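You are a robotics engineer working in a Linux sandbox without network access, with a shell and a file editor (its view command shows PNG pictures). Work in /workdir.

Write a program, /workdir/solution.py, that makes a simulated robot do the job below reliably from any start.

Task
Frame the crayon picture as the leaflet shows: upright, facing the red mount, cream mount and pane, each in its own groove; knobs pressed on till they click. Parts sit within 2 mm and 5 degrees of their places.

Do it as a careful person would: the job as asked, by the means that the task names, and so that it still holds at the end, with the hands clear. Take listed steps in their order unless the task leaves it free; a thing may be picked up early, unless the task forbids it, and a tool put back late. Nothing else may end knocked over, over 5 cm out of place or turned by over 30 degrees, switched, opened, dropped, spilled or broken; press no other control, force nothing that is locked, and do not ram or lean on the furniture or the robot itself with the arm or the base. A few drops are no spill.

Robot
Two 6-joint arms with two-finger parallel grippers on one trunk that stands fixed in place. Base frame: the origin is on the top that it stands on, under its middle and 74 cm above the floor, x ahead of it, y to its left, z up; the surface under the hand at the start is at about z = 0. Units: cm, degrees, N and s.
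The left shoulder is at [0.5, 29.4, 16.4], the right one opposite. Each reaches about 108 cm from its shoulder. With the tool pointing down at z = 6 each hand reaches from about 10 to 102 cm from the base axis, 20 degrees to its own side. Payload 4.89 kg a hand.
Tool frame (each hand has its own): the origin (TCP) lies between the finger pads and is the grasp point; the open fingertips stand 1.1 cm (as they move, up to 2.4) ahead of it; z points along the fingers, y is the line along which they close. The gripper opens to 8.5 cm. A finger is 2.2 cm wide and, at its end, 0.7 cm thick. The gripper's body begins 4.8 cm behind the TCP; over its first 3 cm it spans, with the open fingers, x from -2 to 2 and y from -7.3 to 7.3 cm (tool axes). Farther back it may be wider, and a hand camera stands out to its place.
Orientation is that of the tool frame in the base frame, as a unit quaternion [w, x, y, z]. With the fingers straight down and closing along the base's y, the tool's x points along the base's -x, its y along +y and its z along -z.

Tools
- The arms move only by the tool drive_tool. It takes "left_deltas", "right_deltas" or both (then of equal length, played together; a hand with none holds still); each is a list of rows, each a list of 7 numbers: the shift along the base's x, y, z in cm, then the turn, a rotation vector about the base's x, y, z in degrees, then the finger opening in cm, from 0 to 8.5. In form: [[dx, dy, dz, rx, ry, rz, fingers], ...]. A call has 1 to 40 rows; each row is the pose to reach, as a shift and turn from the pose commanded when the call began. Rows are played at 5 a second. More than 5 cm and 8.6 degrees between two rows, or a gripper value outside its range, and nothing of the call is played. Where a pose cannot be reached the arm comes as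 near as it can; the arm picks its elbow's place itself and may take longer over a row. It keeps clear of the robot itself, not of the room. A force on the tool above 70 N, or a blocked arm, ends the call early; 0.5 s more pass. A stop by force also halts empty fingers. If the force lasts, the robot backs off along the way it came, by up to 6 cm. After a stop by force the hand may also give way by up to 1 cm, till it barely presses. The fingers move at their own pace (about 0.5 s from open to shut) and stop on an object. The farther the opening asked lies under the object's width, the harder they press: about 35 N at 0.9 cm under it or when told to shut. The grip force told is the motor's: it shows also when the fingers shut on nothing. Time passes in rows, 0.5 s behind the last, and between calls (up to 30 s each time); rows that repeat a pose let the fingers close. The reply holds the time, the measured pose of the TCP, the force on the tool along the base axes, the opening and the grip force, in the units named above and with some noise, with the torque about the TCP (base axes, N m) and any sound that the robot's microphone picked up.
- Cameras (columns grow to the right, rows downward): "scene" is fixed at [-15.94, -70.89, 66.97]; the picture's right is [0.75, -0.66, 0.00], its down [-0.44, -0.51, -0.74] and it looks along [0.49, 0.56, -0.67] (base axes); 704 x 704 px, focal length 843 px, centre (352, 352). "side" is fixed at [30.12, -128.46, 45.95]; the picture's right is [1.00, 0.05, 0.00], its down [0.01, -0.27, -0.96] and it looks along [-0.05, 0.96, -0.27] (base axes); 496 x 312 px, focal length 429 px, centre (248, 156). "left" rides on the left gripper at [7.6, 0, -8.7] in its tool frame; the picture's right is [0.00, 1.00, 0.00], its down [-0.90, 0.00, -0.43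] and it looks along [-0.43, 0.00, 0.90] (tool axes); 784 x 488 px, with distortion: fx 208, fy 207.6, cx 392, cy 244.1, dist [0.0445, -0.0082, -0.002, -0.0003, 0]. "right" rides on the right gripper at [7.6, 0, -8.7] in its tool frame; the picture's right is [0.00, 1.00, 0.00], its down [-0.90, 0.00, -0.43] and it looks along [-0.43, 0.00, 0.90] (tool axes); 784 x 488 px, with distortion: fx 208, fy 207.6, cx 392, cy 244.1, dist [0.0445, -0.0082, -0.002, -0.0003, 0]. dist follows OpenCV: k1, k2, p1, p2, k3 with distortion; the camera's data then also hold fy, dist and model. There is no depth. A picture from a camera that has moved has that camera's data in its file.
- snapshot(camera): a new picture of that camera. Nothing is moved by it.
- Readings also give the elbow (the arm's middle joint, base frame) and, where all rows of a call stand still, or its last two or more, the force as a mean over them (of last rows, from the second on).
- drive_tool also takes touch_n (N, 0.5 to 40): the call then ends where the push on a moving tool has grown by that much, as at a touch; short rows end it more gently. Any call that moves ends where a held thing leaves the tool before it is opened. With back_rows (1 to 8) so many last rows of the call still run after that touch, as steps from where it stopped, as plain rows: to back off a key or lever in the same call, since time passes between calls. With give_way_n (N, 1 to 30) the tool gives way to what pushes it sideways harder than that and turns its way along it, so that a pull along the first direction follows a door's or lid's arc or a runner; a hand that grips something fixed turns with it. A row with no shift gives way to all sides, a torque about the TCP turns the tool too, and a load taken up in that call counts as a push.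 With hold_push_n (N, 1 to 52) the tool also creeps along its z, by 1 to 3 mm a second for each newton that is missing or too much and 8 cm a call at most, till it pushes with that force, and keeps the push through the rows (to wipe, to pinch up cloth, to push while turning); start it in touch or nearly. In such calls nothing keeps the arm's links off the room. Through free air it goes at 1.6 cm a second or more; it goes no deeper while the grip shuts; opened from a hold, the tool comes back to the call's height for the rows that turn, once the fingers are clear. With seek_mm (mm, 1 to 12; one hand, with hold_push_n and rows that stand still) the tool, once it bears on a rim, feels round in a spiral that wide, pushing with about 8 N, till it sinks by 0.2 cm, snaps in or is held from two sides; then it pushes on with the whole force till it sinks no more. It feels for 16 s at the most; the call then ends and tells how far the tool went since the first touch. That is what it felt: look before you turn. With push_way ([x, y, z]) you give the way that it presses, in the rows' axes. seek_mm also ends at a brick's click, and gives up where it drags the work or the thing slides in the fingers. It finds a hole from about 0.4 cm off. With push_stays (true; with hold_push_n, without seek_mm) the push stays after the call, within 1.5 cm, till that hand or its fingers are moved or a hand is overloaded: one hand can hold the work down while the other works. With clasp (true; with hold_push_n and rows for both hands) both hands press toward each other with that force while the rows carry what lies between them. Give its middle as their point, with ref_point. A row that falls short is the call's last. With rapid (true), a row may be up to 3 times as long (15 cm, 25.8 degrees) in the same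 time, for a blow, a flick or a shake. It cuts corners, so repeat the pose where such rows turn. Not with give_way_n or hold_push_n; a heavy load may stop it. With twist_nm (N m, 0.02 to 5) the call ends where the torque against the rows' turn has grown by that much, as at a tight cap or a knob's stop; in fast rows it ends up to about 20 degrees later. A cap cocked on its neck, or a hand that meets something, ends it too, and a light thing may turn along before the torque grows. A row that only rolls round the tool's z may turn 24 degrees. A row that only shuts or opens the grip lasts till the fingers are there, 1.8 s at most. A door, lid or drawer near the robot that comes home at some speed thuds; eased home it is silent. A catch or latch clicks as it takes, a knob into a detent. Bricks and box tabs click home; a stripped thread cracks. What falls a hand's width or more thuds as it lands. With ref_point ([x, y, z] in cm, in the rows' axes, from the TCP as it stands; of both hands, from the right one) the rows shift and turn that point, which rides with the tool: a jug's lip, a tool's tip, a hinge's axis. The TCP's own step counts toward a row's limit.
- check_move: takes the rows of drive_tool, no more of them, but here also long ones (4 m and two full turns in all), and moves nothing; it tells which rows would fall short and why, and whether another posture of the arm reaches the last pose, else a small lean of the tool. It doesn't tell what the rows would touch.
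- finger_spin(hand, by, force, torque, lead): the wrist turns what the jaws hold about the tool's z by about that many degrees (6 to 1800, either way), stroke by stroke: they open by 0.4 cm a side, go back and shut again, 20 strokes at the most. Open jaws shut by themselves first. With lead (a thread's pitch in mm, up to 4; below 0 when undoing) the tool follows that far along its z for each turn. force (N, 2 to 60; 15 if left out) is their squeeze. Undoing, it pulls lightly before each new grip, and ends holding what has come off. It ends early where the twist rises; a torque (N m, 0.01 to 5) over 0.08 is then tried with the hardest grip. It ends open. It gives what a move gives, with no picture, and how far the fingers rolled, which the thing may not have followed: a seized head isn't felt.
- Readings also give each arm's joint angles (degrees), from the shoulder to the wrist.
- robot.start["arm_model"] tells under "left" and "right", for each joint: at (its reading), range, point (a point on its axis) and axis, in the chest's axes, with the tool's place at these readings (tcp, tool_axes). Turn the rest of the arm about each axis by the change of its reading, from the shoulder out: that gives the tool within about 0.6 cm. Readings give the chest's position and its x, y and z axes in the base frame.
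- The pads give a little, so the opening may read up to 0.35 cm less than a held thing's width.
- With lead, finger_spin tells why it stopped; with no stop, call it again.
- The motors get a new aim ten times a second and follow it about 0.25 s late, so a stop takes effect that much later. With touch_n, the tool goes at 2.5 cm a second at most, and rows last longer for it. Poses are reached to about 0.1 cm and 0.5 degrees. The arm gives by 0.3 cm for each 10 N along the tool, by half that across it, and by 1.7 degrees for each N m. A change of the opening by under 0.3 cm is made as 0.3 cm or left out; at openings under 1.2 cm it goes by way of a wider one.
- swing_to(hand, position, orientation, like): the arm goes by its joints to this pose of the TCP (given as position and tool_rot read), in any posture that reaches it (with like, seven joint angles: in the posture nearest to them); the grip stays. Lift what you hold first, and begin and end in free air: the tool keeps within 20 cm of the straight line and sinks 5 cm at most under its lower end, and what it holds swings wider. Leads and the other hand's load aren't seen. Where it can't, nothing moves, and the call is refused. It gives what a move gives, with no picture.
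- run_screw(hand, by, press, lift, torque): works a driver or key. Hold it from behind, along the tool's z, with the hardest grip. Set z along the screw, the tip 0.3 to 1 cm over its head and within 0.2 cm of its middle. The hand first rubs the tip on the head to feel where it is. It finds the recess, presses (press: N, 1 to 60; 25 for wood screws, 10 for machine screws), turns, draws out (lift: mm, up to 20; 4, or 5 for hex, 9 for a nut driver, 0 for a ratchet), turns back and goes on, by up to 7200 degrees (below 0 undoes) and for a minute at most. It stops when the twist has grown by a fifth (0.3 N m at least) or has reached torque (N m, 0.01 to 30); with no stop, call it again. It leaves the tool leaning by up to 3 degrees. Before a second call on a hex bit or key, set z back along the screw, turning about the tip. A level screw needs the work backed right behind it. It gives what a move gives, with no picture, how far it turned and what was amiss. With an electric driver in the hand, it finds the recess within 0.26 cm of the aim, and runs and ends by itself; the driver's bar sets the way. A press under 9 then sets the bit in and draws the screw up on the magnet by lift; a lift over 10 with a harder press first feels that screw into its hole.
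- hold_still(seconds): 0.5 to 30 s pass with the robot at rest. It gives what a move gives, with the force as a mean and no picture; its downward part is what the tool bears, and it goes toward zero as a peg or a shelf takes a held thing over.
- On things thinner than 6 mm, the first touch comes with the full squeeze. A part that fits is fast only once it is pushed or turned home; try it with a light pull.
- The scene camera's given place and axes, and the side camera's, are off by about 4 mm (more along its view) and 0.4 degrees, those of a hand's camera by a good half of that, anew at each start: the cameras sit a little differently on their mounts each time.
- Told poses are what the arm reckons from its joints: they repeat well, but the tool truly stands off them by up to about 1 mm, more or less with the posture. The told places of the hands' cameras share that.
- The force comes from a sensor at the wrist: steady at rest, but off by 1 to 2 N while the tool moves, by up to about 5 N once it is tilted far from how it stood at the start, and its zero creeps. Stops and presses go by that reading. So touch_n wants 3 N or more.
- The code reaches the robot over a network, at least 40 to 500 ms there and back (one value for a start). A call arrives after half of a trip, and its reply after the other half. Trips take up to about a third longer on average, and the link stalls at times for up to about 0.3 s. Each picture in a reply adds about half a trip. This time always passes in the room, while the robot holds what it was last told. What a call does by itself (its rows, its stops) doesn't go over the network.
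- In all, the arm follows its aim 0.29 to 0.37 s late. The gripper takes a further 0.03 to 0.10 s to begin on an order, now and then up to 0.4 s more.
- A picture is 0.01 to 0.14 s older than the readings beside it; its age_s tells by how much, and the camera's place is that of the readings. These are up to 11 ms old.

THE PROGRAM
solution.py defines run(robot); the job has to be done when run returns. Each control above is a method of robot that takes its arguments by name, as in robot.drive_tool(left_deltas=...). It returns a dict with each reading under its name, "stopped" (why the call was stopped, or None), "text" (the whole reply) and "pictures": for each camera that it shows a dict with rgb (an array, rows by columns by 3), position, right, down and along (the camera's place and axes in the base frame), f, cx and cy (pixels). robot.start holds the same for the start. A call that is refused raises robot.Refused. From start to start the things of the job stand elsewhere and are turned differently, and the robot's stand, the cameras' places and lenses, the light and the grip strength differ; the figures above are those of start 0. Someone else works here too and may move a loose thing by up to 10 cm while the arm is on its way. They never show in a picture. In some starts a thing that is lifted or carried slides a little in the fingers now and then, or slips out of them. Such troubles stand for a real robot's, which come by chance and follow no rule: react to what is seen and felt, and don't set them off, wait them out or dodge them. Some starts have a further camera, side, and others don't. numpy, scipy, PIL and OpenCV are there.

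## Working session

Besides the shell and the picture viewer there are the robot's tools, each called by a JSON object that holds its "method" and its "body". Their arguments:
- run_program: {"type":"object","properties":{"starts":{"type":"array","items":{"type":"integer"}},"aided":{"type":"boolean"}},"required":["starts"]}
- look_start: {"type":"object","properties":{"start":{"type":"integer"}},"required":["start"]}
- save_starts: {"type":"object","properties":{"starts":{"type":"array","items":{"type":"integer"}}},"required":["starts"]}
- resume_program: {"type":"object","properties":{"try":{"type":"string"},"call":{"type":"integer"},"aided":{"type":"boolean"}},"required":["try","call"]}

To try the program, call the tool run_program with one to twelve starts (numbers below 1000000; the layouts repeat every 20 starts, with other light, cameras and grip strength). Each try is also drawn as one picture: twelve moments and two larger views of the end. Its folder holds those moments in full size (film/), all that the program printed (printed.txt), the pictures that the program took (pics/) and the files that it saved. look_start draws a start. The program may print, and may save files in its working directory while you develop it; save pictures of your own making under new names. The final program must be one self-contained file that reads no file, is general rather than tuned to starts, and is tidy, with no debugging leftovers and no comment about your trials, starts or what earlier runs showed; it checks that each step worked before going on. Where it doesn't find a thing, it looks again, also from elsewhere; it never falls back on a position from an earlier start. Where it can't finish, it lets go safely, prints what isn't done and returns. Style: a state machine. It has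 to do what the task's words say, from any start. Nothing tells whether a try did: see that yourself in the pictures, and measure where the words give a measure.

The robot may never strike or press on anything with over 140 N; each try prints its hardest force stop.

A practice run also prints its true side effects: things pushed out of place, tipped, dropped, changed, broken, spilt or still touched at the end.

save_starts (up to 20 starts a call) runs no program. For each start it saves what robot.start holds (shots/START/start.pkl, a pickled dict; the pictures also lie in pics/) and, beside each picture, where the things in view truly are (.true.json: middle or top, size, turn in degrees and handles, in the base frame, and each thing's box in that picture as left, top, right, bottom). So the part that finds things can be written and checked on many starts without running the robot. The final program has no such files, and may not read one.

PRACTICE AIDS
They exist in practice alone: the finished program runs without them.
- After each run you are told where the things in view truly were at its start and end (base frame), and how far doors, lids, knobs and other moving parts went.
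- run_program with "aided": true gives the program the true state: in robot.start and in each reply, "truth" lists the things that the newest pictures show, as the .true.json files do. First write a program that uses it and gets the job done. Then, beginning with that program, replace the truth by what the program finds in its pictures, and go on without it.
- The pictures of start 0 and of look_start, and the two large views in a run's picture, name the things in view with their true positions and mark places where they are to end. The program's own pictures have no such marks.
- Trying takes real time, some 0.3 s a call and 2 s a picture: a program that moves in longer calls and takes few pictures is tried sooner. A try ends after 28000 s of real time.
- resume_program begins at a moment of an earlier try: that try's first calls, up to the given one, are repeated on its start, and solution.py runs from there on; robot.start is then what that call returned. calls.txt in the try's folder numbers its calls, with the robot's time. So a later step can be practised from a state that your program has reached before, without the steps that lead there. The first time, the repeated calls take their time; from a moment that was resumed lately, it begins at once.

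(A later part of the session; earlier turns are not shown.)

```bash
cd /workdir && cat src/f_rig.py
```

```text
# --------------------------------------------------------------------------
# Moving and looking
# --------------------------------------------------------------------------

ROOM_MARGIN, LOAD_MARGIN, OWN_MARGIN, ARM_MARGIN = 1.2, 0.5, 4.3, 4.0
FARTHEST_X = 68.0
DOWN = turn(y=180)
PARKING = ((46, 33, 40), (52, 38, 42), (54, 46, 44), (44, 52, 42), (40, 28, 46), (30, 62, 42), (40, 34, 56))


def split_pose(pose):
    """A tool pose as x, y, z, the two parts of its swing from straight down, and its yaw."""
    axis = np.cross(-UP, pose[:3, 2])
    swing = axis[:2] / max(np.linalg.norm(axis), 1e-9) * np.degrees(np.arccos(np.clip(-pose[2, 2], -1, 1)))
    return np.r_[pose[:3, 3], swing, yaw_of(turn(*-swing) @ pose @ inverse(DOWN))]


def join_pose(values):
    return rigid(values[:3]) @ turn(*values[3:5]) @ turn(z=values[5]) @ DOWN


def strides(waypoints, shift_step, turn_step):
    """Tool poses along a chain of split poses, easing in and out of each leg."""
    poses = []
    for start, end in zip(waypoints, waypoints[1:]):
        size = max(np.linalg.norm((end - start)[:3]) / shift_step,
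                   (np.linalg.norm((end - start)[3:5]) + abs(end[5] - start[5])) / turn_step)
        if size > 1e-3:
            speeds = np.r_[0.5, np.ones(int(size)), 0.5]
            poses += [join_pose(start + (end - start) * t) for t in np.cumsum(speeds) / speeds.sum()]
    return poses


def shortest_chain(nodes, passable):
    """The shortest chain of split poses from the first to the second with only passable legs, or None."""
    legs = nodes[:, None] - nodes[None]
    efforts, passed = np.linalg.norm(legs[..., :3], axis=-1) + np.linalg.norm(legs[..., 3:], axis=-1) / 6 + 3, set()
    for _ in range(150):
        previous, chain = csgraph.dijkstra(efforts, indices=0, return_predecessors=True)[1], [1]
        while chain[0] > 0:
            chain.insert(0, previous[chain[0]])
        if chain[0] < 0:
            break
        for leg in zip(chain, chain[1:]):
            if leg not in passed and not passable(nodes[list(leg)]):
                efforts[leg] = np.inf
                break
            passed.add(leg)
        else:
            return nodes[chain]
    return None


def parkings(hand):
    return [hand_pose((x, SIDE[hand] * y, z), 0) for x, y, z in PARKING]


def with_sag(load, pads):
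    """A load's spheres with a margin, and again as far down as it may slide between the pads."""
    sag = np.clip((load[:, 2] + load[:, 3]).max() - pads[:, 2].min(), 0, 3)
    return np.vstack([load + (0, 0, -depth, LOAD_MARGIN) for depth in (0, sag)])


class Rig:
    """The robot with its latest readings, and what is known of the things around it."""

    def __init__(self, robot):
        self.robot, self.reading, self.things, self.clicks = robot, robot.start, [], 0
        self.mounts = {hand: Unknown(CAMERA_MOUNT) for hand in HANDS}
        self.grips = {hand: min(self.opening(hand), 8.5) for hand in HANDS}
        self.shoulders = {hand: np.add(robot.start["arm_model"][hand]["point"][0], robot.start["chest position"])
                          for hand in HANDS}

    # Readings

    def tool(self, hand):
        w, x, y, z = self.reading[hand + "_tool_rot"]
        return rigid(self.reading[hand + "_position"], Rotation.from_quat([x, y, z, w]).as_matrix())

    def tools(self):
        return {hand: self.tool(hand) for hand in HANDS}

    def opening(self, hand):
        return self.reading[hand + "_grip_width"]

    def load(self, hand):
        return next((thing for thing in self.things if thing.parent == hand), None)

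    def look(self, hand):
        picture = self.robot.snapshot(camera=hand)["pictures"][hand]
        axes = Rotation.from_matrix(np.c_[picture["right"], picture["down"], picture["along"]]).as_matrix()
        tools = self.tools()
        tools[hand][:3, :3] = axes @ CAMERA_MOUNT[:3, :3].T
        return View(picture, hand, tools, {h: self.opening(h) for h in HANDS}, self.mounts[hand])

    # Plain moves

    def rows(self, hand, poses, start):
        return [[float(v) for v in (*(pose[:3, 3] - start[:3, 3]), *rotvec(pose[:3, :3] @ start[:3, :3].T),
                                    self.grips[hand])] for pose in poses]

    def drive(self, hand, poses, grip=None, **options):
        """Play the poses; returns why the robot stopped early, or None."""
        if grip is not None:
            self.grips[hand] = grip
        poses, start = list(poses) + [poses[-1]], self.tool(hand)
        while poses:
            turned = [np.linalg.norm(gap(start, pose)[3:]) > 160 for pose in poses[:40]]
            count = turned.index(True) if any(turned) else len(turned)
            self.reading = self.robot.drive_tool(**{hand + "_deltas": self.rows(hand, poses[:count], start)}, **options)
            self.clicks += bool(re.search(r"heard:.*(snap|click)", self.reading["text"]))
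            if self.reading["stopped"]:
                return self.reading["stopped"]
            poses, start = poses[count:], poses[count - 1]
        return None

    def straight(self, hand, goal, step=1.5, **options):
        """Go in a straight line, step cm a row."""
        start, end = split_pose(self.tool(hand)), split_pose(goal)
        end[5] = start[5] + wrap(end[5] - start[5])
        return self.drive(hand, strides([start, end], step, 4) or [goal], **options)

    def settle(self, hand, goal, point=(0, 0, 0)):
        """Take out the little by which a move misses its goal, at a point given in the tool frame."""
        for roll_limit in (0.3, 0.3) + (0.5,) * 5:
            tool = self.tool(hand)
            miss = carry(goal, point) - carry(tool, point)
            if np.any(np.abs(gap(tool, goal)[3:]) > (0.5, 0.5, roll_limit)):
                self.straight(hand, goal)
            elif np.abs(miss * (1, 1, 0.4)).max() > 0.05:
                self.drive(hand, [shift(*0.7 * miss) @ tool])
            else:
                break

    def lower(self, hand, depth, step, force):
        """Go straight down, step cm a row; True if a touch of that force ended the move."""
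        count = int(np.ceil(max(depth, 0.01) / step))
        poses = [shift(z=-depth * (row + 1) / count) @ self.tool(hand) for row in range(count)]
        return self.drive(hand, poses, touch_n=force) is not None

    def lift(self, hand, height, step=1.0, **options):
        return self.straight(hand, shift(z=height) @ self.tool(hand), step, **options)

    def back_off(self, hand, distance, **options):
        return self.straight(hand, self.tool(hand) @ shift(z=-distance), 1.0, **options)

    def resting_force(self, hand):
        self.reading = self.robot.hold_still(seconds=0.6)
        return np.array(self.reading[hand + "_ft_force"])

    def set_grip(self, hand, opening):
        self.drive(hand, [self.tool(hand)] * 3, opening)

    # Moves that keep clear of things

    def posture(self, hand, tool=None, opening=None):
        return Posture(self.shoulders[hand], self.tool(hand) if tool is None else tool,
                       self.opening(hand) if opening is None else opening)

    def others(self, hand, tool=None):
        """Spheres over the other arm and what it holds, as it stands or with its tool at a pose."""
        other, load = OTHER[hand], self.load(OTHER[hand])
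        tool = self.tool(other) if tool is None else tool
        posture = self.posture(other, tool)
        held = [place_spheres(tool @ load.pose, load.shape.spheres())] if load else []
        return np.vstack([posture.spheres, posture.pads] + held)

    def room(self, spheres, but=None):
        """How far the spheres are from the table and from all things that no hand holds."""
        gaps = [box_gap(spheres, thing.world(), thing.shape.bulk) for thing in self.things
                if thing is not but and thing.parent not in HANDS]
        return min(gaps + [(spheres[:, 2] - spheres[:, 3]).min()])

    def clearance(self, hand, tool, opening, others=None, load=None, working_on=None, margin=ROOM_MARGIN):
        """The room to spare (cm) with the tool at a pose; load is spheres in the tool frame.

        The hand may touch the thing that it is working on, and its pads are then left out.
        """
        posture = self.posture(hand, tool, opening)
        if not posture.reached:
            return -99.0
        links = np.vstack([posture.root[4:], posture.middle]) + (0, 0, 0, margin)
        end = (posture.end if working_on else np.vstack([posture.end, posture.pads])) + (0, 0, 0, margin)
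        body = np.vstack([posture.spheres, posture.pads])
        spare = [posture.own_gap() - OWN_MARGIN, FARTHEST_X - (body[:, 0] + body[:, 3]).max()]
        if load is not None:
            load = place_spheres(tool, load)
            spare.append(sphere_gap(load, posture.root) - 2.0)
            body = np.vstack([body, load])
            end = end if working_on else np.vstack([end, with_sag(load, posture.pads)])
        spare.append(sphere_gap(body, TRUNK))
        if others is not None:
            spare.append(sphere_gap(body, others) - ARM_MARGIN)
        if working_on and working_on.parent not in HANDS:
            spare.append(box_gap(links, working_on.world(), working_on.shape.bulk))
        return min(spare + [self.room(np.vstack([links, end]), working_on)])

    def route(self, hand, goal, opening=None, other_tool=None):
        """A chain of split poses that leads the hand clear of everything to goal, or None."""
        opening = max(self.opening(hand), opening or 0)
        others, thing = self.others(hand, other_tool), self.load(hand)
        load = place_spheres(thing.pose, thing.shape.spheres()) if thing else None
        start, end = split_pose(self.tool(hand)), split_pose(goal)
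        first, last = self.posture(hand), self.posture(hand, goal)
        sweep = SIDE[hand] * (last.heading - first.heading) - (last.roll - first.roll)
        end[5] = start[5] + sweep + wrap(end[5] - start[5] - sweep)

        def spare(pose):
            return self.clearance(hand, pose, opening, others, load)

        ends = [(pose, max(spare(pose), -5.0)) for pose in (self.tool(hand), goal)]
        if ends[1][1] < -0.6:
            return None

        def free(pose):
            """Straight above a tight end, the way may be as tight as there."""
            aside = [np.linalg.norm((pose - at)[:2, 3]) + np.linalg.norm(gap(at, pose)[3:]) / 8 for at, _ in ends]
            return spare(pose) >= min(0.0, *(room + 0.5 * away for (_, room), away in zip(ends, aside))) - 0.1

        def passable(leg):
            poses = strides(leg, 1.5, 6)
            return all(free(pose) for first in (2, 0, 4, 1, 3) for pose in poses[first::5])

        chance, nodes = np.random.default_rng(1), [start, end]
        risen = [np.r_[at[:2], max(start[2], end[2]) + rise, at[3:]]
                 for at in (start, end) for rise in (0, 2, 5, 8, 13, 19, 26)]
        loose = chance.normal(np.linspace(start, end, 70) + (0, 0, 7, 0, 0, 0), (10, 10, 7, 6, 6, 15))
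        for more in ([], risen, loose):
            nodes += [node for node in more if free(join_pose(node))]
            if (chain := shortest_chain(np.array(nodes), passable)) is not None:
                return chain
        return None

    def travel(self, hand, goal, grip=None):
        """Go to a pose through free air; False if there is no clear way."""
        chain = self.route(hand, goal, grip)
        if chain is None:
            return False
        pace = (2.5, 6.0) if self.load(hand) else (4.0, 8.0)
        stopped = self.drive(hand, strides(chain, *pace) or [goal], grip)
        off = gap(self.tool(hand), goal)
        if stopped or np.linalg.norm(off[:3]) > 0.6 or np.linalg.norm(off[3:]) > 2:
            raise Trouble(f"the {hand} arm did not arrive ({stopped or 'it fell short'})")
        return True

    def travel_to_any(self, hand, goals, grip=None):
        return any(self.travel(hand, goal, grip) for goal in goals)

    def reach(self, hand, goals, grip=None):
        """Go to the first pose with a clear way, if need be after the other hand has made room; returns its index."""
        for index, goal in enumerate(goals):
            if self.travel(hand, goal, grip):
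                return index
            for aside in parkings(OTHER[hand]):
                if self.route(hand, goal, grip, aside) is not None and self.travel(OTHER[hand], aside):
                    if self.travel(hand, goal, grip):
                        return index
        raise Trouble(f"the {hand} arm has no clear way")

    def park(self, hand, keep_off=()):
        """Take a hand out of the way, and off the other arm's postures that are to come."""
        if self.step_aside(hand, keep_off):
            return
        if self.load(OTHER[hand]) or not (self.step_aside(OTHER[hand]) and self.step_aside(hand, keep_off)):
            raise Trouble(f"the {hand} arm has no clear way aside")

    def step_aside(self, hand, keep_off=()):
        others = np.vstack([self.others(hand)] + [posture.spheres for posture in keep_off])
        poses = [pose for pose in parkings(hand) if self.clearance(hand, pose, 8.5) > 0]
        poses.sort(key=lambda pose: -min(sphere_gap(self.posture(hand, pose).spheres, others), 9))
        return self.travel_to_any(hand, poses)

    def vantages(self, hand, points, facings, distance, keep_off=None):
        """Clear poses, best first, whose camera sees all the points from about one of the facings."""
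        chance, count, centre = np.random.default_rng(2), 12000, np.mean(points, axis=0)
        facings = np.array(facings, float) / np.linalg.norm(facings, axis=1, keepdims=True)
        wanted = facings[chance.integers(len(facings), size=count)]
        ways = wanted + chance.normal(0, 1, (count, 3)) * chance.uniform(0.05, 0.5, (count, 1))
        ways /= np.linalg.norm(ways, axis=1, keepdims=True)
        ranges = distance * chance.uniform(0.9, 1.5, count)
        swings = chance.normal(0, 1, (count, 3)) * (1, 1, 0) * chance.uniform(0, 30, (count, 1))
        yaws = chance.uniform(-180, 180, (count, 1)) * UP
        axes = (Rotation.from_rotvec(swings, degrees=True) * Rotation.from_rotvec(yaws, degrees=True)).as_matrix()
        axes = axes @ DOWN[:3, :3]
        eyes = centre + ways * ranges[:, None]
        seen = (np.array(points)[None] - eyes[:, None]) @ (axes @ CAMERA_MOUNT[:3, :3])
        across, down = (seen[..., i] / np.maximum(seen[..., 2], 1e-6) for i in (0, 1))
        fits = np.all((np.abs(across) < 1.2) & (down > -0.95) & (down < 0.08), axis=1)
        cost = (np.degrees(np.arccos(np.clip(np.sum(ways * wanted, 1), -1, 1))) + 40 * ranges / distance
                + 0.3 * np.linalg.norm(swings, axis=1) + 10 * np.abs(across).max(1))
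        others = self.others(hand) if keep_off is None else keep_off
        order = np.flatnonzero(fits)[np.argsort(cost[fits])]
        poses = (rigid(eyes[index] - axes[index] @ CAMERA_MOUNT[:3, 3], axes[index]) for index in order[:1500])
        return itertools.islice((pose for pose in poses if abs(self.posture(hand, pose).roll) < 150
                                 and self.clearance(hand, pose, self.opening(hand), others) > 1.5), 8)
```

```bash
cd /workdir && cat src/g_scout.py
```

```text
# --------------------------------------------------------------------------
# Keeping track of the things
# --------------------------------------------------------------------------

LEVEL = np.array([1, 1, 0, 0, 0, 0.0])
TURNED = np.array([0, 0, 0, 0, 0, 1.0])
POSTURE_ERROR = np.array([0.08, 0.08, 0.08, 0.1, 0.1, 0.1])
FREE_SIGMA, FREE_STRIDE = np.array([0.4, 0.4, 0.4, 4, 4, 4]), np.array([1, 1, 1, 6, 6, 6.0])
PADS, SLIDES = shift(z=1.4), np.array([1, 0, 1, 0, 1, 0])
HELD_SIGMA, ASKEW = np.array([0.25, 0.03, 0.2, 0.4, 1.2, 0.4]), np.array([0, 0.03, 0, 3, 0, 3])
SEAT_SIGMA = np.array([0.1, 0.08, 0.08, 0.4, 0.3, 0.7])
OVERVIEWS = (((42, 32, 38, 0), (38, 8, 38, 0)), ((36, 24, 42, 0), (46, 14, 36, -40)),
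             ((48, 34, 44, 25), (32, 4, 42, 0)))


class Lost(Trouble):
    """A thing is not where it was last seen."""

    def __init__(self, thing):
        super().__init__(f"the {thing.name} is not where it was")
        self.thing = thing


def face_points(heights, half=6.0):
    return grid(np.linspace(-half, half, 9), 0, heights)


def sky(picture, views):
    """How much sky the picture has where it should; a face that is not seen counts as neither way."""
    views = [view for view in views if inverse(view.seen(picture))[1, 3] > 4]
    share = colour_share("sky", picture, face_points((9.5, 10.2, 10.9)), views, [])
    return 0.2 if share is None else share


def flips(part):
    """The part's pose, and the three that fill the same box the other ways round."""
    return [part.pose @ about(part.shape.centre, turn(*axis)) for axis in np.vstack([np.zeros(3), 180 * np.eye(3)])]


def between_pads(part):
    """The nearest pose in the tool frame in which a held part lies square between the pads."""
    across = part.pose[:3, np.abs(part.pose[1, :3]).argmax()]
    square = Rotation.align_vectors([(0, 1, 0)], [across * np.sign(across[1])])[0].as_matrix()
    pose = about(PADS, rigid(rotation=square)) @ part.pose
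    return shift(y=-(pose @ part.shape.centre)[1, 3]) @ pose


def telling(part, sigma):
    """Six amounts without the turns, if the part is too round to show them."""
    return np.array(sigma, float) * (1, 1, 1, *[part.name != "knob"] * 3)


def alike(first, second):
    return first.name == second.name or first.name in SHEETS and second.name in SHEETS


def pinched(shape, pose, opening):
    """Whether a shape with that pose in the tool frame lies against both pads."""
    tip = fingertip(opening)
    pads = [grid((-1, 0, 1), side * opening / 2, tip - np.arange(0.2, 3.5, 0.5)) for side in (-1, 1)]
    return all(box_gap(np.c_[pad, np.full(len(pad), 0.25)], pose, shape.bulk) < 0 for pad in pads)


class Scout:
    """Looks for the things with the hands' cameras."""

    def __init__(self, rig):
        self.rig, self.rounds, self.slots = rig, 0, []

    def overview(self):
        """Pictures of the whole table, from other places each time."""
        rig, views = self.rig, []
        for hand in HANDS:
            if not rig.things:
                rig.lift(hand, max(38 - rig.tool(hand)[2, 3], 0), 4)
            rig.park(hand)
        for hand in HANDS:
            for x, y, z, yaw in OVERVIEWS[self.rounds % len(OVERVIEWS)]:
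                rig.travel(hand, hand_pose((x, SIDE[hand] * y, z), SIDE[hand] * yaw))
                views.append(rig.look(hand))
                views[-1].offset.expect(POSTURE_ERROR)
            rig.park(hand)
        self.rounds += 1
        return views

    def look_at(self, hand, points, facings, distance):
        """A list with a picture of the points from about one of the facings, if the hand can get there."""
        if not self.rig.travel_to_any(hand, self.rig.vantages(hand, points, facings, distance)):
            return []
        view = self.rig.look(hand)
        view.offset.expect(POSTURE_ERROR)
        return [view]

    def fit(self, thing, views, sigma, spread=None):
        """Fit a thing where it was or, if clearly better, within spread; returns a score from 0 to 1."""
        things, starts, fits = self.rig.things, [thing.pose], []
        if spread is not None:
            search(thing, views, things, spread)
            starts.append(thing.pose)
        for start, bonus in zip(starts, (0.04, 0)):
            thing.pose = start
            thing.expect(sigma)
            fits.append((refine([thing], views, things)[0] + bonus, thing.pose, start))
        _, thing.pose, thing.guess = max(fits, key=lambda fit: fit[0])
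        return refine([thing], views, things, (0.8,))[0] * min(2 * looks_right(thing, views, things), 1)

    def fit_best(self, thing, starts, views, sigma, spread=None):
        """Fit a thing from each of several starts, of which the first is the likeliest; returns the best score."""
        fits = []
        for index, thing.pose in enumerate(starts):
            fits.append((self.fit(thing, views, sigma, spread) + 0.03 * (index == 0), thing.pose))
        score, thing.pose = max(fits, key=lambda fit: fit[0])
        thing.expect(sigma)
        return score

    def best_along(self, thing, poses, views, count):
        """Of a row of poses, those at which the thing's edges are best shown."""
        rates = np.array([support(thing, views, self.rig.things) for thing.pose in poses])
        peaks = np.flatnonzero(rates == ndimage.maximum_filter1d(rates, 7))
        return [poses[index] for index in peaks[np.argsort(-rates[peaks])][:count]]

    def track(self, thing, views, sigma, spread, least=0.4):
        """Bring a thing's pose up to date."""
        before = thing.pose
        if self.fit(thing, views, sigma, spread) < least:
            thing.pose = before
            raise Lost(thing)

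    def track_seated(self, part, views):
        """Fit a part where it was put in or, if clearly better, higher up."""
        seat, part.pivot = part.pose, part.shape.centre
        seated = self.fit(part, views, telling(part, SEAT_SIGMA)) + 0.12, part.pose
        starts = self.best_along(part, [shift(z=rise) @ seat for rise in np.arange(0.3, 6, 0.15)], views, 2)
        raised = self.fit_best(part, starts, views, telling(part, 2 * SEAT_SIGMA)), part.pose
        score, part.pose = max(seated, raised, key=lambda fit: fit[0])
        if score < 0.5:
            part.pose = seat
            raise Lost(part)

    def glance(self, hand):
        """Check that the foot and the boards stand where they did, as far as a camera shows them."""
        view, things = self.rig.look(hand), self.rig.things
        for thing in things:
            if thing.name in ("foot", "board") and Trace(view, thing, things, 6).weight.sum() > 30:
                before = thing.pose
                score, thing.pose = self.fit(thing, [view], LEVEL + TURNED, LEVEL + 2 * TURNED), before
                if score < 0.45:
                    raise Lost(thing)

    def sightings(self, name, top, yaws, count, rest=np.eye(4)):
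        """Things of one shape anywhere on the table, as pairs of a score and the thing, best first."""
        found = [Thing(name, pose) for pose in top.candidates(SHAPES[name], rest, yaws, count)]
        scores = [self.fit(thing, top.views, LEVEL + 3 * TURNED, LEVEL + 4 * TURNED) for thing in found]
        return sorted(((s, t) for s, t in zip(scores, found) if s > 0.42), key=lambda pair: -pair[0])

    def survey(self):
        """Find the foot, the leaflet and the two boards with what they bear."""
        self.rig.things = []
        top = TopView(self.overview())
        found = {name: self.sightings(name, top, np.arange(*span, 3), count) for name, span, count in
                 (("foot", (0, 180), 3), ("leaflet", (-45, 46), 2), ("board", (0, 180), 6))}
        for name, sightings in found.items():
            if not sightings:
                raise Trouble(f"no {name} is to be seen")
        boards = [(score, Thing("board", board.pose @ turn(z=yaw))) for score, board in found["board"] for yaw in (0, 180)]

        def cradled(board):
            return [Thing(name, pose, board) for name, pose in CRADLES]

        def slotted(board):
            return [Thing("pane", pose, board) for pose in SLOTS]

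        def parts_score(score, board):
            return score * np.mean([looks_right(part, top.views, []) for part in cradled(board)])

        def sheets_score(score, board):
            for sheet in (sheets := slotted(board)):
                sheet.expect((0.2, 0.1, 0, 3, 0, 0))
            return score * np.mean(refine(sheets, top.views, []))

        parts_board = max(boards, key=lambda pair: parts_score(*pair))[1]
        boards = [pair for pair in boards if np.linalg.norm(gap(pair[1].pose, parts_board.pose)[:3]) > 22]
        if not boards:
            raise Trouble("only one board is to be seen")
        sheet_board = max(boards, key=lambda pair: sheets_score(*pair))[1]
        self.rig.things = [found["foot"][0][1], found["leaflet"][0][1], parts_board, sheet_board,
                           *cradled(parts_board), *slotted(sheet_board)]
        self.slots = [Thing("slot", pose, sheet_board) for pose in SLOTS]

    def calibrate(self, hand, foot):
        """Find how a camera sits on its hand, from pictures of the foot at several turns and heights."""
        rig, views = self.rig, []
        rig.park(OTHER[hand], [rig.posture(hand, hand_pose(foot.pose[:3, 3] + (0, 0, 20), 0))])
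        for yaw, height in ((80, 22), (0, 12), (-90, 24), (-160, 14)):
            goals = [hand_pose((*foot.pose[:2, 3], height + rise), SIDE[hand] * yaw) @ shift(x=-4)
                     for rise in (0, 4, 8, 13)]
            if rig.travel_to_any(hand, goals):
                views.append(rig.look(hand))
        if len(views) < 3:
            raise Trouble("the foot cannot be looked at from enough sides")
        for view in views:
            view.offset.expect(POSTURE_ERROR / 2)
        mount = rig.mounts[hand]
        mount.pose = CAMERA_MOUNT
        mount.expect((0.3, 0.3, 0.3, 0.4, 0.4, 0.4))
        fitted = [thing for thing in rig.things if thing.name in ("foot", "board")]
        for thing in fitted:
            thing.expect((0.5, 0.5, 0.03, 0, 0, 1))
        refine(fitted, views, rig.things, (4, 3, 2, 1.2, 0.8))
        mount.expect(np.zeros(6))
        if min(support(foot, [view], rig.things) for view in views) < 0.4:
            raise Lost(foot)

    def name_sheets(self, sheets):
        """Tell the four sheets apart by their looks, and give each the picture's facing."""
        rig, board, views = self.rig, sheets[0].parent, []
        hand = "left" if board.pose[1, 3] > 0 else "right"
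        corners = carry(board.pose, grid((-8.5, 8.5), (-10.5, 8.1), 12))
        for side in (1, -1):
            views += self.look_at(hand, corners, [board.pose[:3, :3] @ (0, side, 1.1)], 24)
        if not views:
            raise Trouble("the sheets cannot be looked at")
        self.track(board, views, 0.5 * LEVEL + TURNED, LEVEL + 2 * TURNED)
        for sheet in sheets:
            self.track(sheet, views, (0.2, 0.1, 0.04, 2, 0, 0.5), (0.3, 0.2, 0, 5, 0, 0), least=0.25)

        def share(colour, sheet, points):
            return colour_share(colour, sheet, points, views, []) or 0.0

        def drawing(sheet, yaw):
            return sky(Thing("picture", sheet.world() @ turn(z=yaw)), views)

        def framed(sheet):
            window = Thing("cream mount", sheet.pose, board)
            window.shape = Shape(window.shape.lines)
            return support(window, views, [])

        scores = [(1 - share("wood", s, face_points((3, 4.5, 6))) + max(drawing(s, 0), drawing(s, 180)) - framed(s),
                   3 * share("red", s, face_points(11.4)), 2 * framed(s), 0) for s in sheets]
        names = max(itertools.permutations(range(4)), key=lambda order: sum(s[i] for s, i in zip(scores, order)))
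        picture = sheets[names.index(0)]
        facing = 0 if drawing(picture, 0) > drawing(picture, 180) else 180
        for sheet, index in zip(sheets, names):
            sheet.name, sheet.shape, sheet.pose = SHEETS[index], SHAPES[SHEETS[index]], sheet.pose @ turn(z=facing)

    def relocate(self, views):
        """Find the foot, the boards and the leaflet again, wherever they have been moved."""
        top = TopView(views)
        for thing in self.rig.things:
            if thing.name in ("foot", "board", "leaflet"):
                before, yaws = thing.pose, yaw_of(thing.pose) + np.arange(-60, 61, 3)
                starts = [pose for pose in top.candidates(thing.shape, np.eye(4), yaws, 6) if within(before, pose, 18, 90)]
                if self.fit_best(thing, [before] + starts, views, LEVEL + 3 * TURNED, LEVEL + 4 * TURNED) < 0.35:
                    thing.pose = before
                    raise Lost(thing)

    def look_around(self, points, distance, count):
        """Slanting pictures of some points from several sides."""
        centre = np.mean(points, axis=0)
        hand = "left" if centre[1] > 0 else "right"
        views, bearings = [], np.radians(50 * self.rounds + np.arange(count) * 360 / count)
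        for bearing in bearings:
            views += self.look_at(hand, points, [(np.cos(bearing), np.sin(bearing), 1.2)], distance)
        return views

    def find(self, part, views, likely):
        """Find a part however it lies; likely lists poses where it may well be."""
        shape, known = part.shape, [thing for thing in self.rig.things if thing is not part] + self.slots
        near = carry(part.world() @ shape.centre, (0, 0, 0)) * (1, 1, 0)
        views = views + self.look_around(near + grid((-7, 7), (-7, 7), 4), 27, 3)
        poses = np.concatenate([likely, resting_poses(shape, near, 150000)])
        guesses = hunt(shape, [Evidence(view, known) for view in views], poses, shape.centre, FREE_STRIDE, 5)
        before = part.world()
        part.parent, part.pivot = None, shape.centre
        fits = [(self.fit_best(part, [guess], views, FREE_SIGMA), part.pose) for guess in guesses + likely]
        twins = [thing.world() @ thing.shape.centre for thing in known if alike(thing, part)]

        def own(pose):
            return all(np.linalg.norm((pose @ shape.centre - twin)[:3, 3]) > 0.45 for twin in twins)

        for _, part.pose in sorted((fit for fit in fits if own(fit[1])), key=lambda fit: -fit[0])[:2]:
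            if self.look_closely(part, known) > 0.5 and own(part.pose):
                return
        part.pose = before
        raise Lost(part)

    def look_closely(self, part, known):
        """Fit a part in all six ways to close pictures, and tell which way round it is; returns the score."""
        shape = part.shape
        views = self.look_around(carry(part.pose, shape.corners), 11 + 0.6 * np.ptp(shape.corners, axis=0).max(), 3)
        if len(views) < 2:
            return 0.0
        if part.name == "knob":
            centre = rigid(carry(part.pose @ shape.centre, (0, 0, 0)))
            turns = [turn(), turn(x=180)] + [turn(z=yaw) @ turn(x=90) for yaw in range(0, 360, 30)]
            return self.fit_best(part, [centre @ way @ inverse(shape.centre) for way in turns], views,
                                 (0.3, 0.3, 0.3, 8, 8, 0), (0.5, 0.5, 0.5, 0, 0, 0))
        steps = np.random.default_rng(5).normal(0, 1, (6000, 6)) * FREE_STRIDE
        guesses = hunt(shape, [Evidence(view, known) for view in views], part.pose @ about(shape.centre, nudges(steps)),
                       shape.centre, FREE_STRIDE / 2, 3)
        self.fit_best(part, [part.pose] + guesses, views, FREE_SIGMA, FREE_STRIDE * 0.6)
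        if part.name == "post":
            return self.fit_best(part, flips(part), views, FREE_SIGMA, (0.3, 0.3, 3, 0, 0, 0))
        if part.name == "picture":
            part.pose = max(flips(part), key=lambda pose: sky(Thing("picture", pose), views))
        else:
            part.pose = max(flips(part), key=lambda pose: pose[2, 2])
        return self.fit(part, views, FREE_SIGMA)

    def track_held(self, part, views, wide=False):
        """Bring a held part's pose up to date: it may have slid or turned between the pads."""
        things, tool, opening = self.rig.things, views[0].tools[part.parent], views[0].openings[part.parent]
        before = part.pose = part.pose if part.name in SHEETS and not wide else between_pads(part)
        part.pivot = inverse(before) @ PADS
        sigma = telling(part, HELD_SIGMA)
        if part.name == "post" and opening < 1.2:
            sigma[[1, 5]] = 0.3, 4

        def held(poses):
            return [pose for pose in poses if pinched(part.shape, pose, opening)]

        def fit(starts):
            score = self.fit_best(part, starts, views, sigma, 2 * sigma * SLIDES)
            if part.name in SHEETS:
                score = self.fit(part, views, np.maximum(sigma, ASKEW / 2), ASKEW)
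            return score * len(held([part.pose]))

        slides = [shift(*tool[2, :3] * (-depth, 0, -depth)) @ before for depth in np.arange(0, 6, 0.12)]
        score = fit(self.best_along(part, held(slides) or [before], views, 2))
        if score < 0.55 and part.name != "knob" or wide:
            spread = (2, 0, 2, 0, 25, 0) if wide else (1, 0, 1.5, 0, 8, 0)
            guesses = tool @ before @ about(part.pivot, nudges(np.random.default_rng(6).normal(0, spread, (6000, 6))))
            evidence = [Evidence(view, [thing for thing in things if thing is not part]) for view in views]
            guesses = inverse(tool) @ hunt(part.shape, evidence, guesses, part.pivot, FREE_STRIDE * SLIDES / 2, 3)
            score = fit([part.pose] + held(guesses))
        if score < 0.42:
            part.pose = before
            raise Lost(part)
```

```bash
cd /workdir && cat src/h_plan.py
```

```text
# --------------------------------------------------------------------------
# The frame, and how to take each part to it
# --------------------------------------------------------------------------

@dataclass
class Handling:
    """How one kind of part is put in. Heights count from the part's seat."""
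    hover: float    # height at which it is measured and aimed
    entry: float    # height at which it enters its opening
    caught: float   # height below which it is safely in its opening
    slack: float    # height from which it may be left to sink in
    push: float     # force that takes it in
    slant: float    # how far the fingers may be from upright
    spins: tuple    # turns of the part that come to the same
    aside: float = 0.0  # how far beside its seat it is measured, so as not to hide it


POST = Handling(5.2, SOCKET_DEPTH, 0.8, 0.2, 12, 62, (0,))
SHEET = Handling(17.0, POST_TOP - SOCKET_DEPTH - 0.05, 7.0, 6.0, 4, 50, (0, 180))
RAIL = Handling(5.2, PEG_TOP - POST_TOP, 2.1, 0.8, 12, 45, (0, 180), 4.0)
KNOB = Handling(3.8, PEG_TOP - POST_TOP - RAIL_TOP, 0.8, 0.4, 10, 22, tuple(range(0, 360, 30)))
HANDLING = {"post": POST, "rail": RAIL, "knob": KNOB, **dict.fromkeys(SHEETS, SHEET)}

RELEASE_OPENING, SCOOP_OPENING, SLIDE_OPENING = 1.6, 3.0, 4.0
DETOUR_COST = 120


class Frame:
    """The foot with the parts that are in place, and where the next one belongs."""

    def __init__(self, foot):
        self.foot, self.parts = foot, []

    def wanted(self):
        return ORDER[len(self.parts)] if len(self.parts) < len(ORDER) else None

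    def picture_spin(self):
        """The turn of the picture on the foot; before it is in, the one that faces the robot."""
        if len(self.parts) > 2:
            return 0 if self.parts[2].pose[1, 1] > 0 else 180
        return 0 if self.foot.pose[0, 1] < 0 else 180

    def seat(self, spin, index=None):
        """The pose on the foot of the next part, or of the one with that place in the order."""
        index = len(self.parts) if index is None else index
        name = ORDER[index]
        if name == "post":
            return turn(z=180 * index) @ shift(-SOCKET_X, 0, FOOT_TOP - SOCKET_DEPTH)
        first, second = (post.pose for post in self.parts[:2])
        if name == "knob":
            return flat(*carry((first, second)[index % 2], (PEG_X, 0, POST_TOP + RAIL_TOP)), spin)
        front = np.cos(np.radians(spin if name == "picture" else self.picture_spin()))
        x, y = (PEG_X, 0) if name == "rail" else (0.4, front * GROOVES[SHEETS.index(name)])
        start, end = carry(first, (x, y, POST_TOP)), carry(second, (x, -y, POST_TOP))
        middle, yaw = (start + end) / 2, np.degrees(np.arctan2(*(end - start)[1::-1]))
        return flat(*middle[:2], middle[2] if name == "rail" else GROOVE_END, yaw + spin)

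    def misfit(self, part, index=None):
        """The six-vector from the nearest of its seats to a part."""
        offs = [gap(self.foot.pose @ self.seat(spin, index) @ part.shape.centre, part.world() @ part.shape.centre)
                for spin in HANDLING[part.name].spins]
        return min(offs, key=np.linalg.norm) * (1, 1, 1, 1, 1, part.name != "knob")

    def fits(self, part, index=None):
        off = self.misfit(part, index)
        return np.linalg.norm(off[:3]) < 0.25 and np.linalg.norm(off[3:]) < 5


@dataclass
class Grasp:
    pose: np.ndarray    # the tool in the part's axes
    width: float        # of the part between the pads
    cost: float


@dataclass
class Pick:
    hand: str
    part: Thing
    grasp: Grasp
    opening: float
    direct: bool        # whether the grasp also serves at the seat


def slant(tool):
    return 180 - tilt_of(tool)


def both_ways(*amounts):
    return sorted({sign * amount for amount in amounts for sign in (1, -1)}, key=abs)


def sheet_edges():
    """Places along a sheet's edges: their frames, with z outward, the sheet's length behind them and a cost."""
    for quarter, cost in ((0, 0), (90, 20), (180, 10), (270, 20)):
        length, half = (SHEET_TOP, SHEET_HALF) if quarter % 180 == 0 else (2 * SHEET_HALF, SHEET_TOP / 2)
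        for along in both_ways(0, 0.35 * half, 0.7 * half):
            yield shift(z=SHEET_TOP / 2) @ turn(y=quarter) @ shift(along, 0, length / 2), length, cost + 9 * abs(along)


def grasps(name):
    """The ways to hold a part. A side is a frame with z toward the hand and y along the closing line."""
    shape, centre, yaws = SHAPES[name], SHAPES[name].centre, (0, 180)
    if name == "post":
        sides = [(shift(z=z) @ turn(z=yaw), width, cost + 4 * (11.6 - z))
                 for yaw, width, cost in ((0, 3.6, 0), (90, 2.0, 12)) for z in (11.6, 9, 6.5, 4, 2)]
        depths, leans = (1.0, 0.0), both_ways(*range(0, 61, 10), 75, 90, 110)
    elif name == "rail":
        sides = [(centre @ shift(x) @ turn(x=roll) @ shift(z=rise), width, 4 * abs(x)) for x in both_ways(0, 3, 6)
                 for roll, rise, width in ((0, 0, 3.6), (90, 1.1, RAIL_TOP), (-90, 1.1, RAIL_TOP))]
        depths, leans = (1.3, 0.5, 0.1), both_ways(0, 10, 20, 35)
    elif name == "knob":
        sides, yaws = [(centre, 2.2, 0)], range(0, 360, 30)
        depths, leans = (0.72, 0.4, 0.15), both_ways(0, 10, 20, 30, *range(45, 181, 15))
    else:
        sides = [(edge @ shift(z=-1), 0.2, cost) for edge, _, cost in sheet_edges()]
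        depths, leans = (2.2, 0.8), both_ways(0, 10, 20, 28, 35, 42)
    found = [Grasp(side @ hand_pose((0, 0, 0), yaw, lean) @ shift(z=depth - fingertip(width)), width,
                   cost + 15 * (depths[0] - depth) + 0.5 * abs(lean) + 4 * (lean < 0))
             for (side, width, cost), yaw, depth, lean in itertools.product(sides, yaws, depths, leans)]
    return [grasp for grasp in found if box_gap(PALM, inverse(grasp.pose), shape.bulk) > 0.3]


@dataclass
class Scoop:
    """A finger under the edge of a lying sheet, which it raises about the opposite edge."""
    hand: str
    edge: np.ndarray    # on the sheet's lower edge, x into the sheet and z out of its upper face
    length: float
    roll: float
    dip: float          # of the fingers into the sheet's plane
    reach: float        # of the finger under the sheet

    def hinged(self, angle):
        return self.edge @ about(shift(self.length), turn(y=angle))

    def tool(self, angle, dip, reach, play=0.0):
        finger = shift(reach - fingertip(SCOOP_OPENING), 0, SCOOP_OPENING / 2 - play) @ turn(y=90) @ turn(z=self.roll)
        return self.hinged(angle) @ turn(y=dip) @ finger

    def entry(self, back=0.0):
        return self.tool(0, self.dip, self.reach - back, 0.2)

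    def arc(self, steps):
        """The angles of the sheet and the tool's poses till the sheet stands steep, in line with the fingers."""
        last = max(70 + np.degrees(np.arcsin(self.edge[2, 0])), self.dip)
        return [(angle, self.tool(angle, self.dip * (1 - angle / last), self.reach))
                for angle in np.linspace(0, last, steps + 1)[1:]]


def far_cost(hand, pose):
    return 1.5 * np.clip(-SIDE[hand] * pose[1, 3], 0, 30)


class Planner:
    """Chooses moves that keep the hands clear of everything they are not meant to touch."""

    def __init__(self, rig, frame):
        self.rig, self.frame = rig, frame
        self.roots = {OTHER[hand]: rig.posture(hand, parkings(hand)[0]).root[:8] for hand in HANDS}

    def spare(self, hand, tools, opening, part, margin=ROOM_MARGIN, load=None):
        """The least room at some tool poses, capped, and below 0 if one of them will not do."""
        rig, least = self.rig, 1.5
        for tool in tools:
            if rig.room(place_spheres(tool, pad_spheres(opening)), part) < 0.04:
                return -1.0
            least = min(least, rig.clearance(hand, tool, opening, self.roots[hand], load, part, margin))
            if least < 0 or abs(rig.posture(hand, tool).roll) > 165:
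                return -1.0
        return least

    def strain(self, hand, tool, room):
        return 6 * (1.5 - room) + abs(self.rig.posture(hand, tool).roll) / 60

    def release_height(self, tool, width, part):
        """How near its seat the hand can take a part and still open, or None if not near enough."""
        opening = width + RELEASE_OPENING
        spheres = np.vstack([pad_spheres(width), pad_spheres(opening), hand_spheres(opening) + (0, 0, 0, ROOM_MARGIN)])
        heights = np.arange(0, HANDLING[part.name].slack + 0.01, 0.2)

        def clear(height):
            return self.rig.room(place_spheres(shift(z=height) @ tool, spheres), part) > 0.05

        return next(filter(clear, heights)) if clear(heights[-1]) else None

    def fitting(self, hand, part, grasp):
        """The cost and spin of the best way to put a part in with a grasp, or None."""
        handling, frame, options = HANDLING[part.name], self.frame, []
        for spin in handling.spins if slant(grasp.pose) < handling.slant else ():
            tool = frame.foot.pose @ frame.seat(spin) @ grasp.pose
            height = self.release_height(tool, grasp.width, part)
            if height is not None:
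                room = self.spare(hand, [shift(z=h) @ tool for h in (height, handling.hover)],
                                  grasp.width + RELEASE_OPENING, part)
                if room >= 0:
                    unusual = part.name in SHEETS and spin != frame.picture_spin()
                    options.append((self.strain(hand, tool, room) + 2 * height + 12 * unusual, spin))
        return min(options, default=None)

    def liftable(self, hand, tool, grasp, part):
        load = place_spheres(inverse(grasp.pose), part.shape.spheres())
        return self.spare(hand, [shift(z=rise) @ tool for rise in (3, 7)], grasp.width, part, load=load) >= 0

    def pick(self, parts):
        """The best way to take one of the parts as it stands or lies, or None."""
        options, best, least = [], None, np.inf
        for part, grasp in itertools.product(parts, grasps(parts[0].name)):
            tool = part.world() @ grasp.pose
            if slant(tool) < 58 + 3 * tool[2, 3]:
                cost = grasp.cost + 0.5 * slant(tool) + 30 * abs(tool[2, 1])
                options += [(cost + far_cost(hand, tool), hand, part, grasp, tool) for hand in HANDS]
        for cost, hand, part, grasp, tool in sorted(options, key=lambda option: option[0]):
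            if cost > least:
                break
            for opening, cramp in ((grasp.width + 2.4, 0), (grasp.width + 1.1, 10)):
                room = self.spare(hand, [tool @ shift(z=-back) for back in (0, 1.5, 3, 6)], opening, part)
                if room >= 0 and self.liftable(hand, tool, grasp, part):
                    fitting = self.fitting(hand, part, grasp)
                    cost += cramp + self.strain(hand, tool, room)
                    cost += fitting[0] if fitting else DETOUR_COST + 0.7 * slant(grasp.pose)
                    if cost < least:
                        best, least = Pick(hand, part, grasp, opening, bool(fitting)), cost
                    break
        return best

    def sweeps_clear(self, part, poses):
        """Whether a part can go through the poses and meet no more than it touches now."""
        spheres = part.shape.spheres()
        rooms = (self.rig.room(place_spheres(pose, spheres), part) for pose in [part.world()] + poses)
        least = min(next(rooms), 0) - 0.25
        return all(room > least for room in rooms)

    def scoop(self, part, pose):
        """The best way to get a finger under a sheet that lies at a pose, or None."""
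        options = []
        for (place, length, cost), pitch in itertools.product(sheet_edges(), (40, 48, 58)):
            place = pose @ place
            inward, up = -place[:3, 2], place[:3, 1] * np.sign(place[2, 1])
            edge = rigid(place[:3, 3] - 0.1 * up, np.c_[inward, np.cross(up, inward), up])
            dip = max(pitch + np.degrees(np.arcsin(inward[2])), 0)
            for reach in (1.6, 1.2, 0.9) if dip < 60 and inward[2] > -0.8 and abs(edge[2, 1]) < 0.4 else ():
                probe = Scoop("left", edge, length, 90, dip, reach)
                if self.rig.room(place_spheres(probe.entry(), pad_spheres(SCOOP_OPENING)), part) > 0.15:
                    options += [(cost + dip - 25 * reach + far_cost(hand, edge), Scoop(hand, edge, length, roll, dip, reach))
                                for hand in HANDS for roll in (90, -90)]
                    break
        for _, scoop in sorted(options, key=lambda option: option[0]):
            angles, tools = zip(*scoop.arc(5))
            tools = [scoop.entry(back) for back in (0, 2, 4)] + list(tools)
            raised = [scoop.hinged(angle) @ inverse(scoop.edge) @ pose for angle in angles]
            if self.spare(scoop.hand, tools, SCOOP_OPENING, part, 0.2) >= 0 and self.sweeps_clear(part, raised):
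                return scoop
        return None

    def slide(self, part):
        """The hand, its pose on a flat sheet and the shortest shift that lets a finger under, or None."""
        pose, centre = part.world(), part.world() @ part.shape.centre

        def borne(point, inset):
            sphere = np.array([[*point[:2], centre[2, 3] - 0.5, 0]])
            return all(self.rig.room(sphere + (x, y, 0, 0), part) < 0 for x, y, _ in grid(*[(-inset, inset)] * 2, 0))

        if abs(pose[2, 1]) < 0.995 or not borne(centre[:3, 3], 0):
            return None
        bars = [pose @ place @ shift(z=-0.6) for place, _, _ in list(sheet_edges())[::5]]
        presses = [hand_pose(bar[:3, 3] + (0, 0, 0.1 + fingertip(SLIDE_OPENING)), yaw_of(bar) + yaw)
                   for bar in bars for yaw in (90, -90)]
        for distance, bearing in itertools.product(np.arange(1.5, 20, 1.5), range(0, 360, 15)):
            way = carry(turn(z=yaw_of(presses[0]) + bearing), (distance, 0, 0))
            moves = [shift(*way * share) for share in np.linspace(0, 1, int(distance / 2) + 2)]
            if not (borne(centre[:3, 3] + way, 1.5) and self.sweeps_clear(part, [move @ pose for move in moves])
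                    and self.scoop(part, moves[-1] @ pose) and self.scoop(part, shift(*-0.7 * way / distance) @ moves[-1] @ pose)):
                continue
            for press, hand in sorted(itertools.product(presses, HANDS), key=lambda pair: far_cost(pair[1], pair[0])):
                tips = [carry(move @ press, (0, y, 0)) for move in (moves[0], moves[-1]) for y in both_ways(2.4)]
                if all(borne(tip, 0.3) for tip in tips) and self.spare(
                        hand, [move @ press for move in moves] + [shift(z=6) @ press], SLIDE_OPENING, part) >= 0:
                    return hand, press, way
        return None

    def meetings(self, hand, part):
        """Poses in the air at which the other hand can take a sheet, each with a grasp that serves at the seat."""
        rig, taker, chance, options = self.rig, OTHER[hand], np.random.default_rng(7), []
        fit = [grasp for grasp in grasps(part.name) if grasp.cost < 26 and self.fitting(taker, part, grasp)]
        for axes in Rotation.random(6000 if fit else 0, chance).as_matrix():
            pose = rigid(chance.uniform((28, -18, 24), (52, 18, 42)), axes) @ inverse(part.shape.centre)
            grasp = fit[chance.integers(len(fit))]
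            slants = slant(pose @ inverse(part.pose)), slant(pose @ grasp.pose)
            if max(slants) < 100:
                options.append((sum(slants) + 3 * grasp.cost, pose @ inverse(part.pose), pose @ grasp.pose, grasp))
        load = place_spheres(part.pose, part.shape.spheres())
        for _, giving, taking, grasp in sorted(options, key=lambda option: option[0]):
            givers = [rig.posture(hand, giving @ shift(z=-back), 2.6) for back in (0, 5)]
            others = np.vstack([np.vstack([giver.spheres, giver.pads]) for giver in givers])
            if (all(giver.reached and abs(giver.roll) < 160 for giver in givers)
                    and abs(rig.posture(taker, taking).roll) < 160
                    and all(rig.clearance(taker, taking @ shift(z=-back), 2.6, others) > 0.3 for back in (0, 9))
                    and all(rig.clearance(hand, giving @ shift(z=-back), 2.6, load=load) > 0.5 for back in (0, 5))):
                yield giving, grasp

    def restings(self, hand, part, width):
        """Tool poses that set a held part on a free piece of the table: a sheet flat, the rest upright."""
        tool = hand_pose((0, 0, 0), 0)
        top = tool @ part.pose @ turn(x=90 * (part.name in SHEETS))
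        axis = np.cross(top[:3, 2], UP)
        axis = axis / np.linalg.norm(axis) if np.linalg.norm(axis) > 0.01 else tool[:3, 1]
        tilt, spheres = tilt_of(top), place_spheres(part.pose, part.shape.spheres())
        places = grid(np.arange(14, 56, 3), np.arange(-51, 52, 3), 4.6)
        places = [place for place in places if self.rig.room(np.array([[*place, 4.5]])) > 0]
        places.sort(key=lambda place: np.linalg.norm(place[:2] - (36, 16 * SIDE[hand])))
        for left in (0, 90) if part.name == "post" else range(0, 181, 15):
            for place, yaw in itertools.product(places[:60] if abs(tilt - left) < 58 else (), range(0, 360, 45)):
                pose = turn(z=yaw) @ turn(*axis * (tilt - left)) @ tool
                corners = carry(pose @ part.pose, part.shape.corners)
                pose = shift(*(place - corners.mean(0))[:2], -corners[:, 2].min()) @ pose
                around = place_spheres(pose, spheres) * (1, 1, 0, 0) + (0, 0, 4.6, 4.5)
                if self.rig.room(around) > 0 and self.spare(hand, [pose, pose @ shift(z=-4)], width + 1.0, part, 0.5) >= 0:
                    yield pose
```

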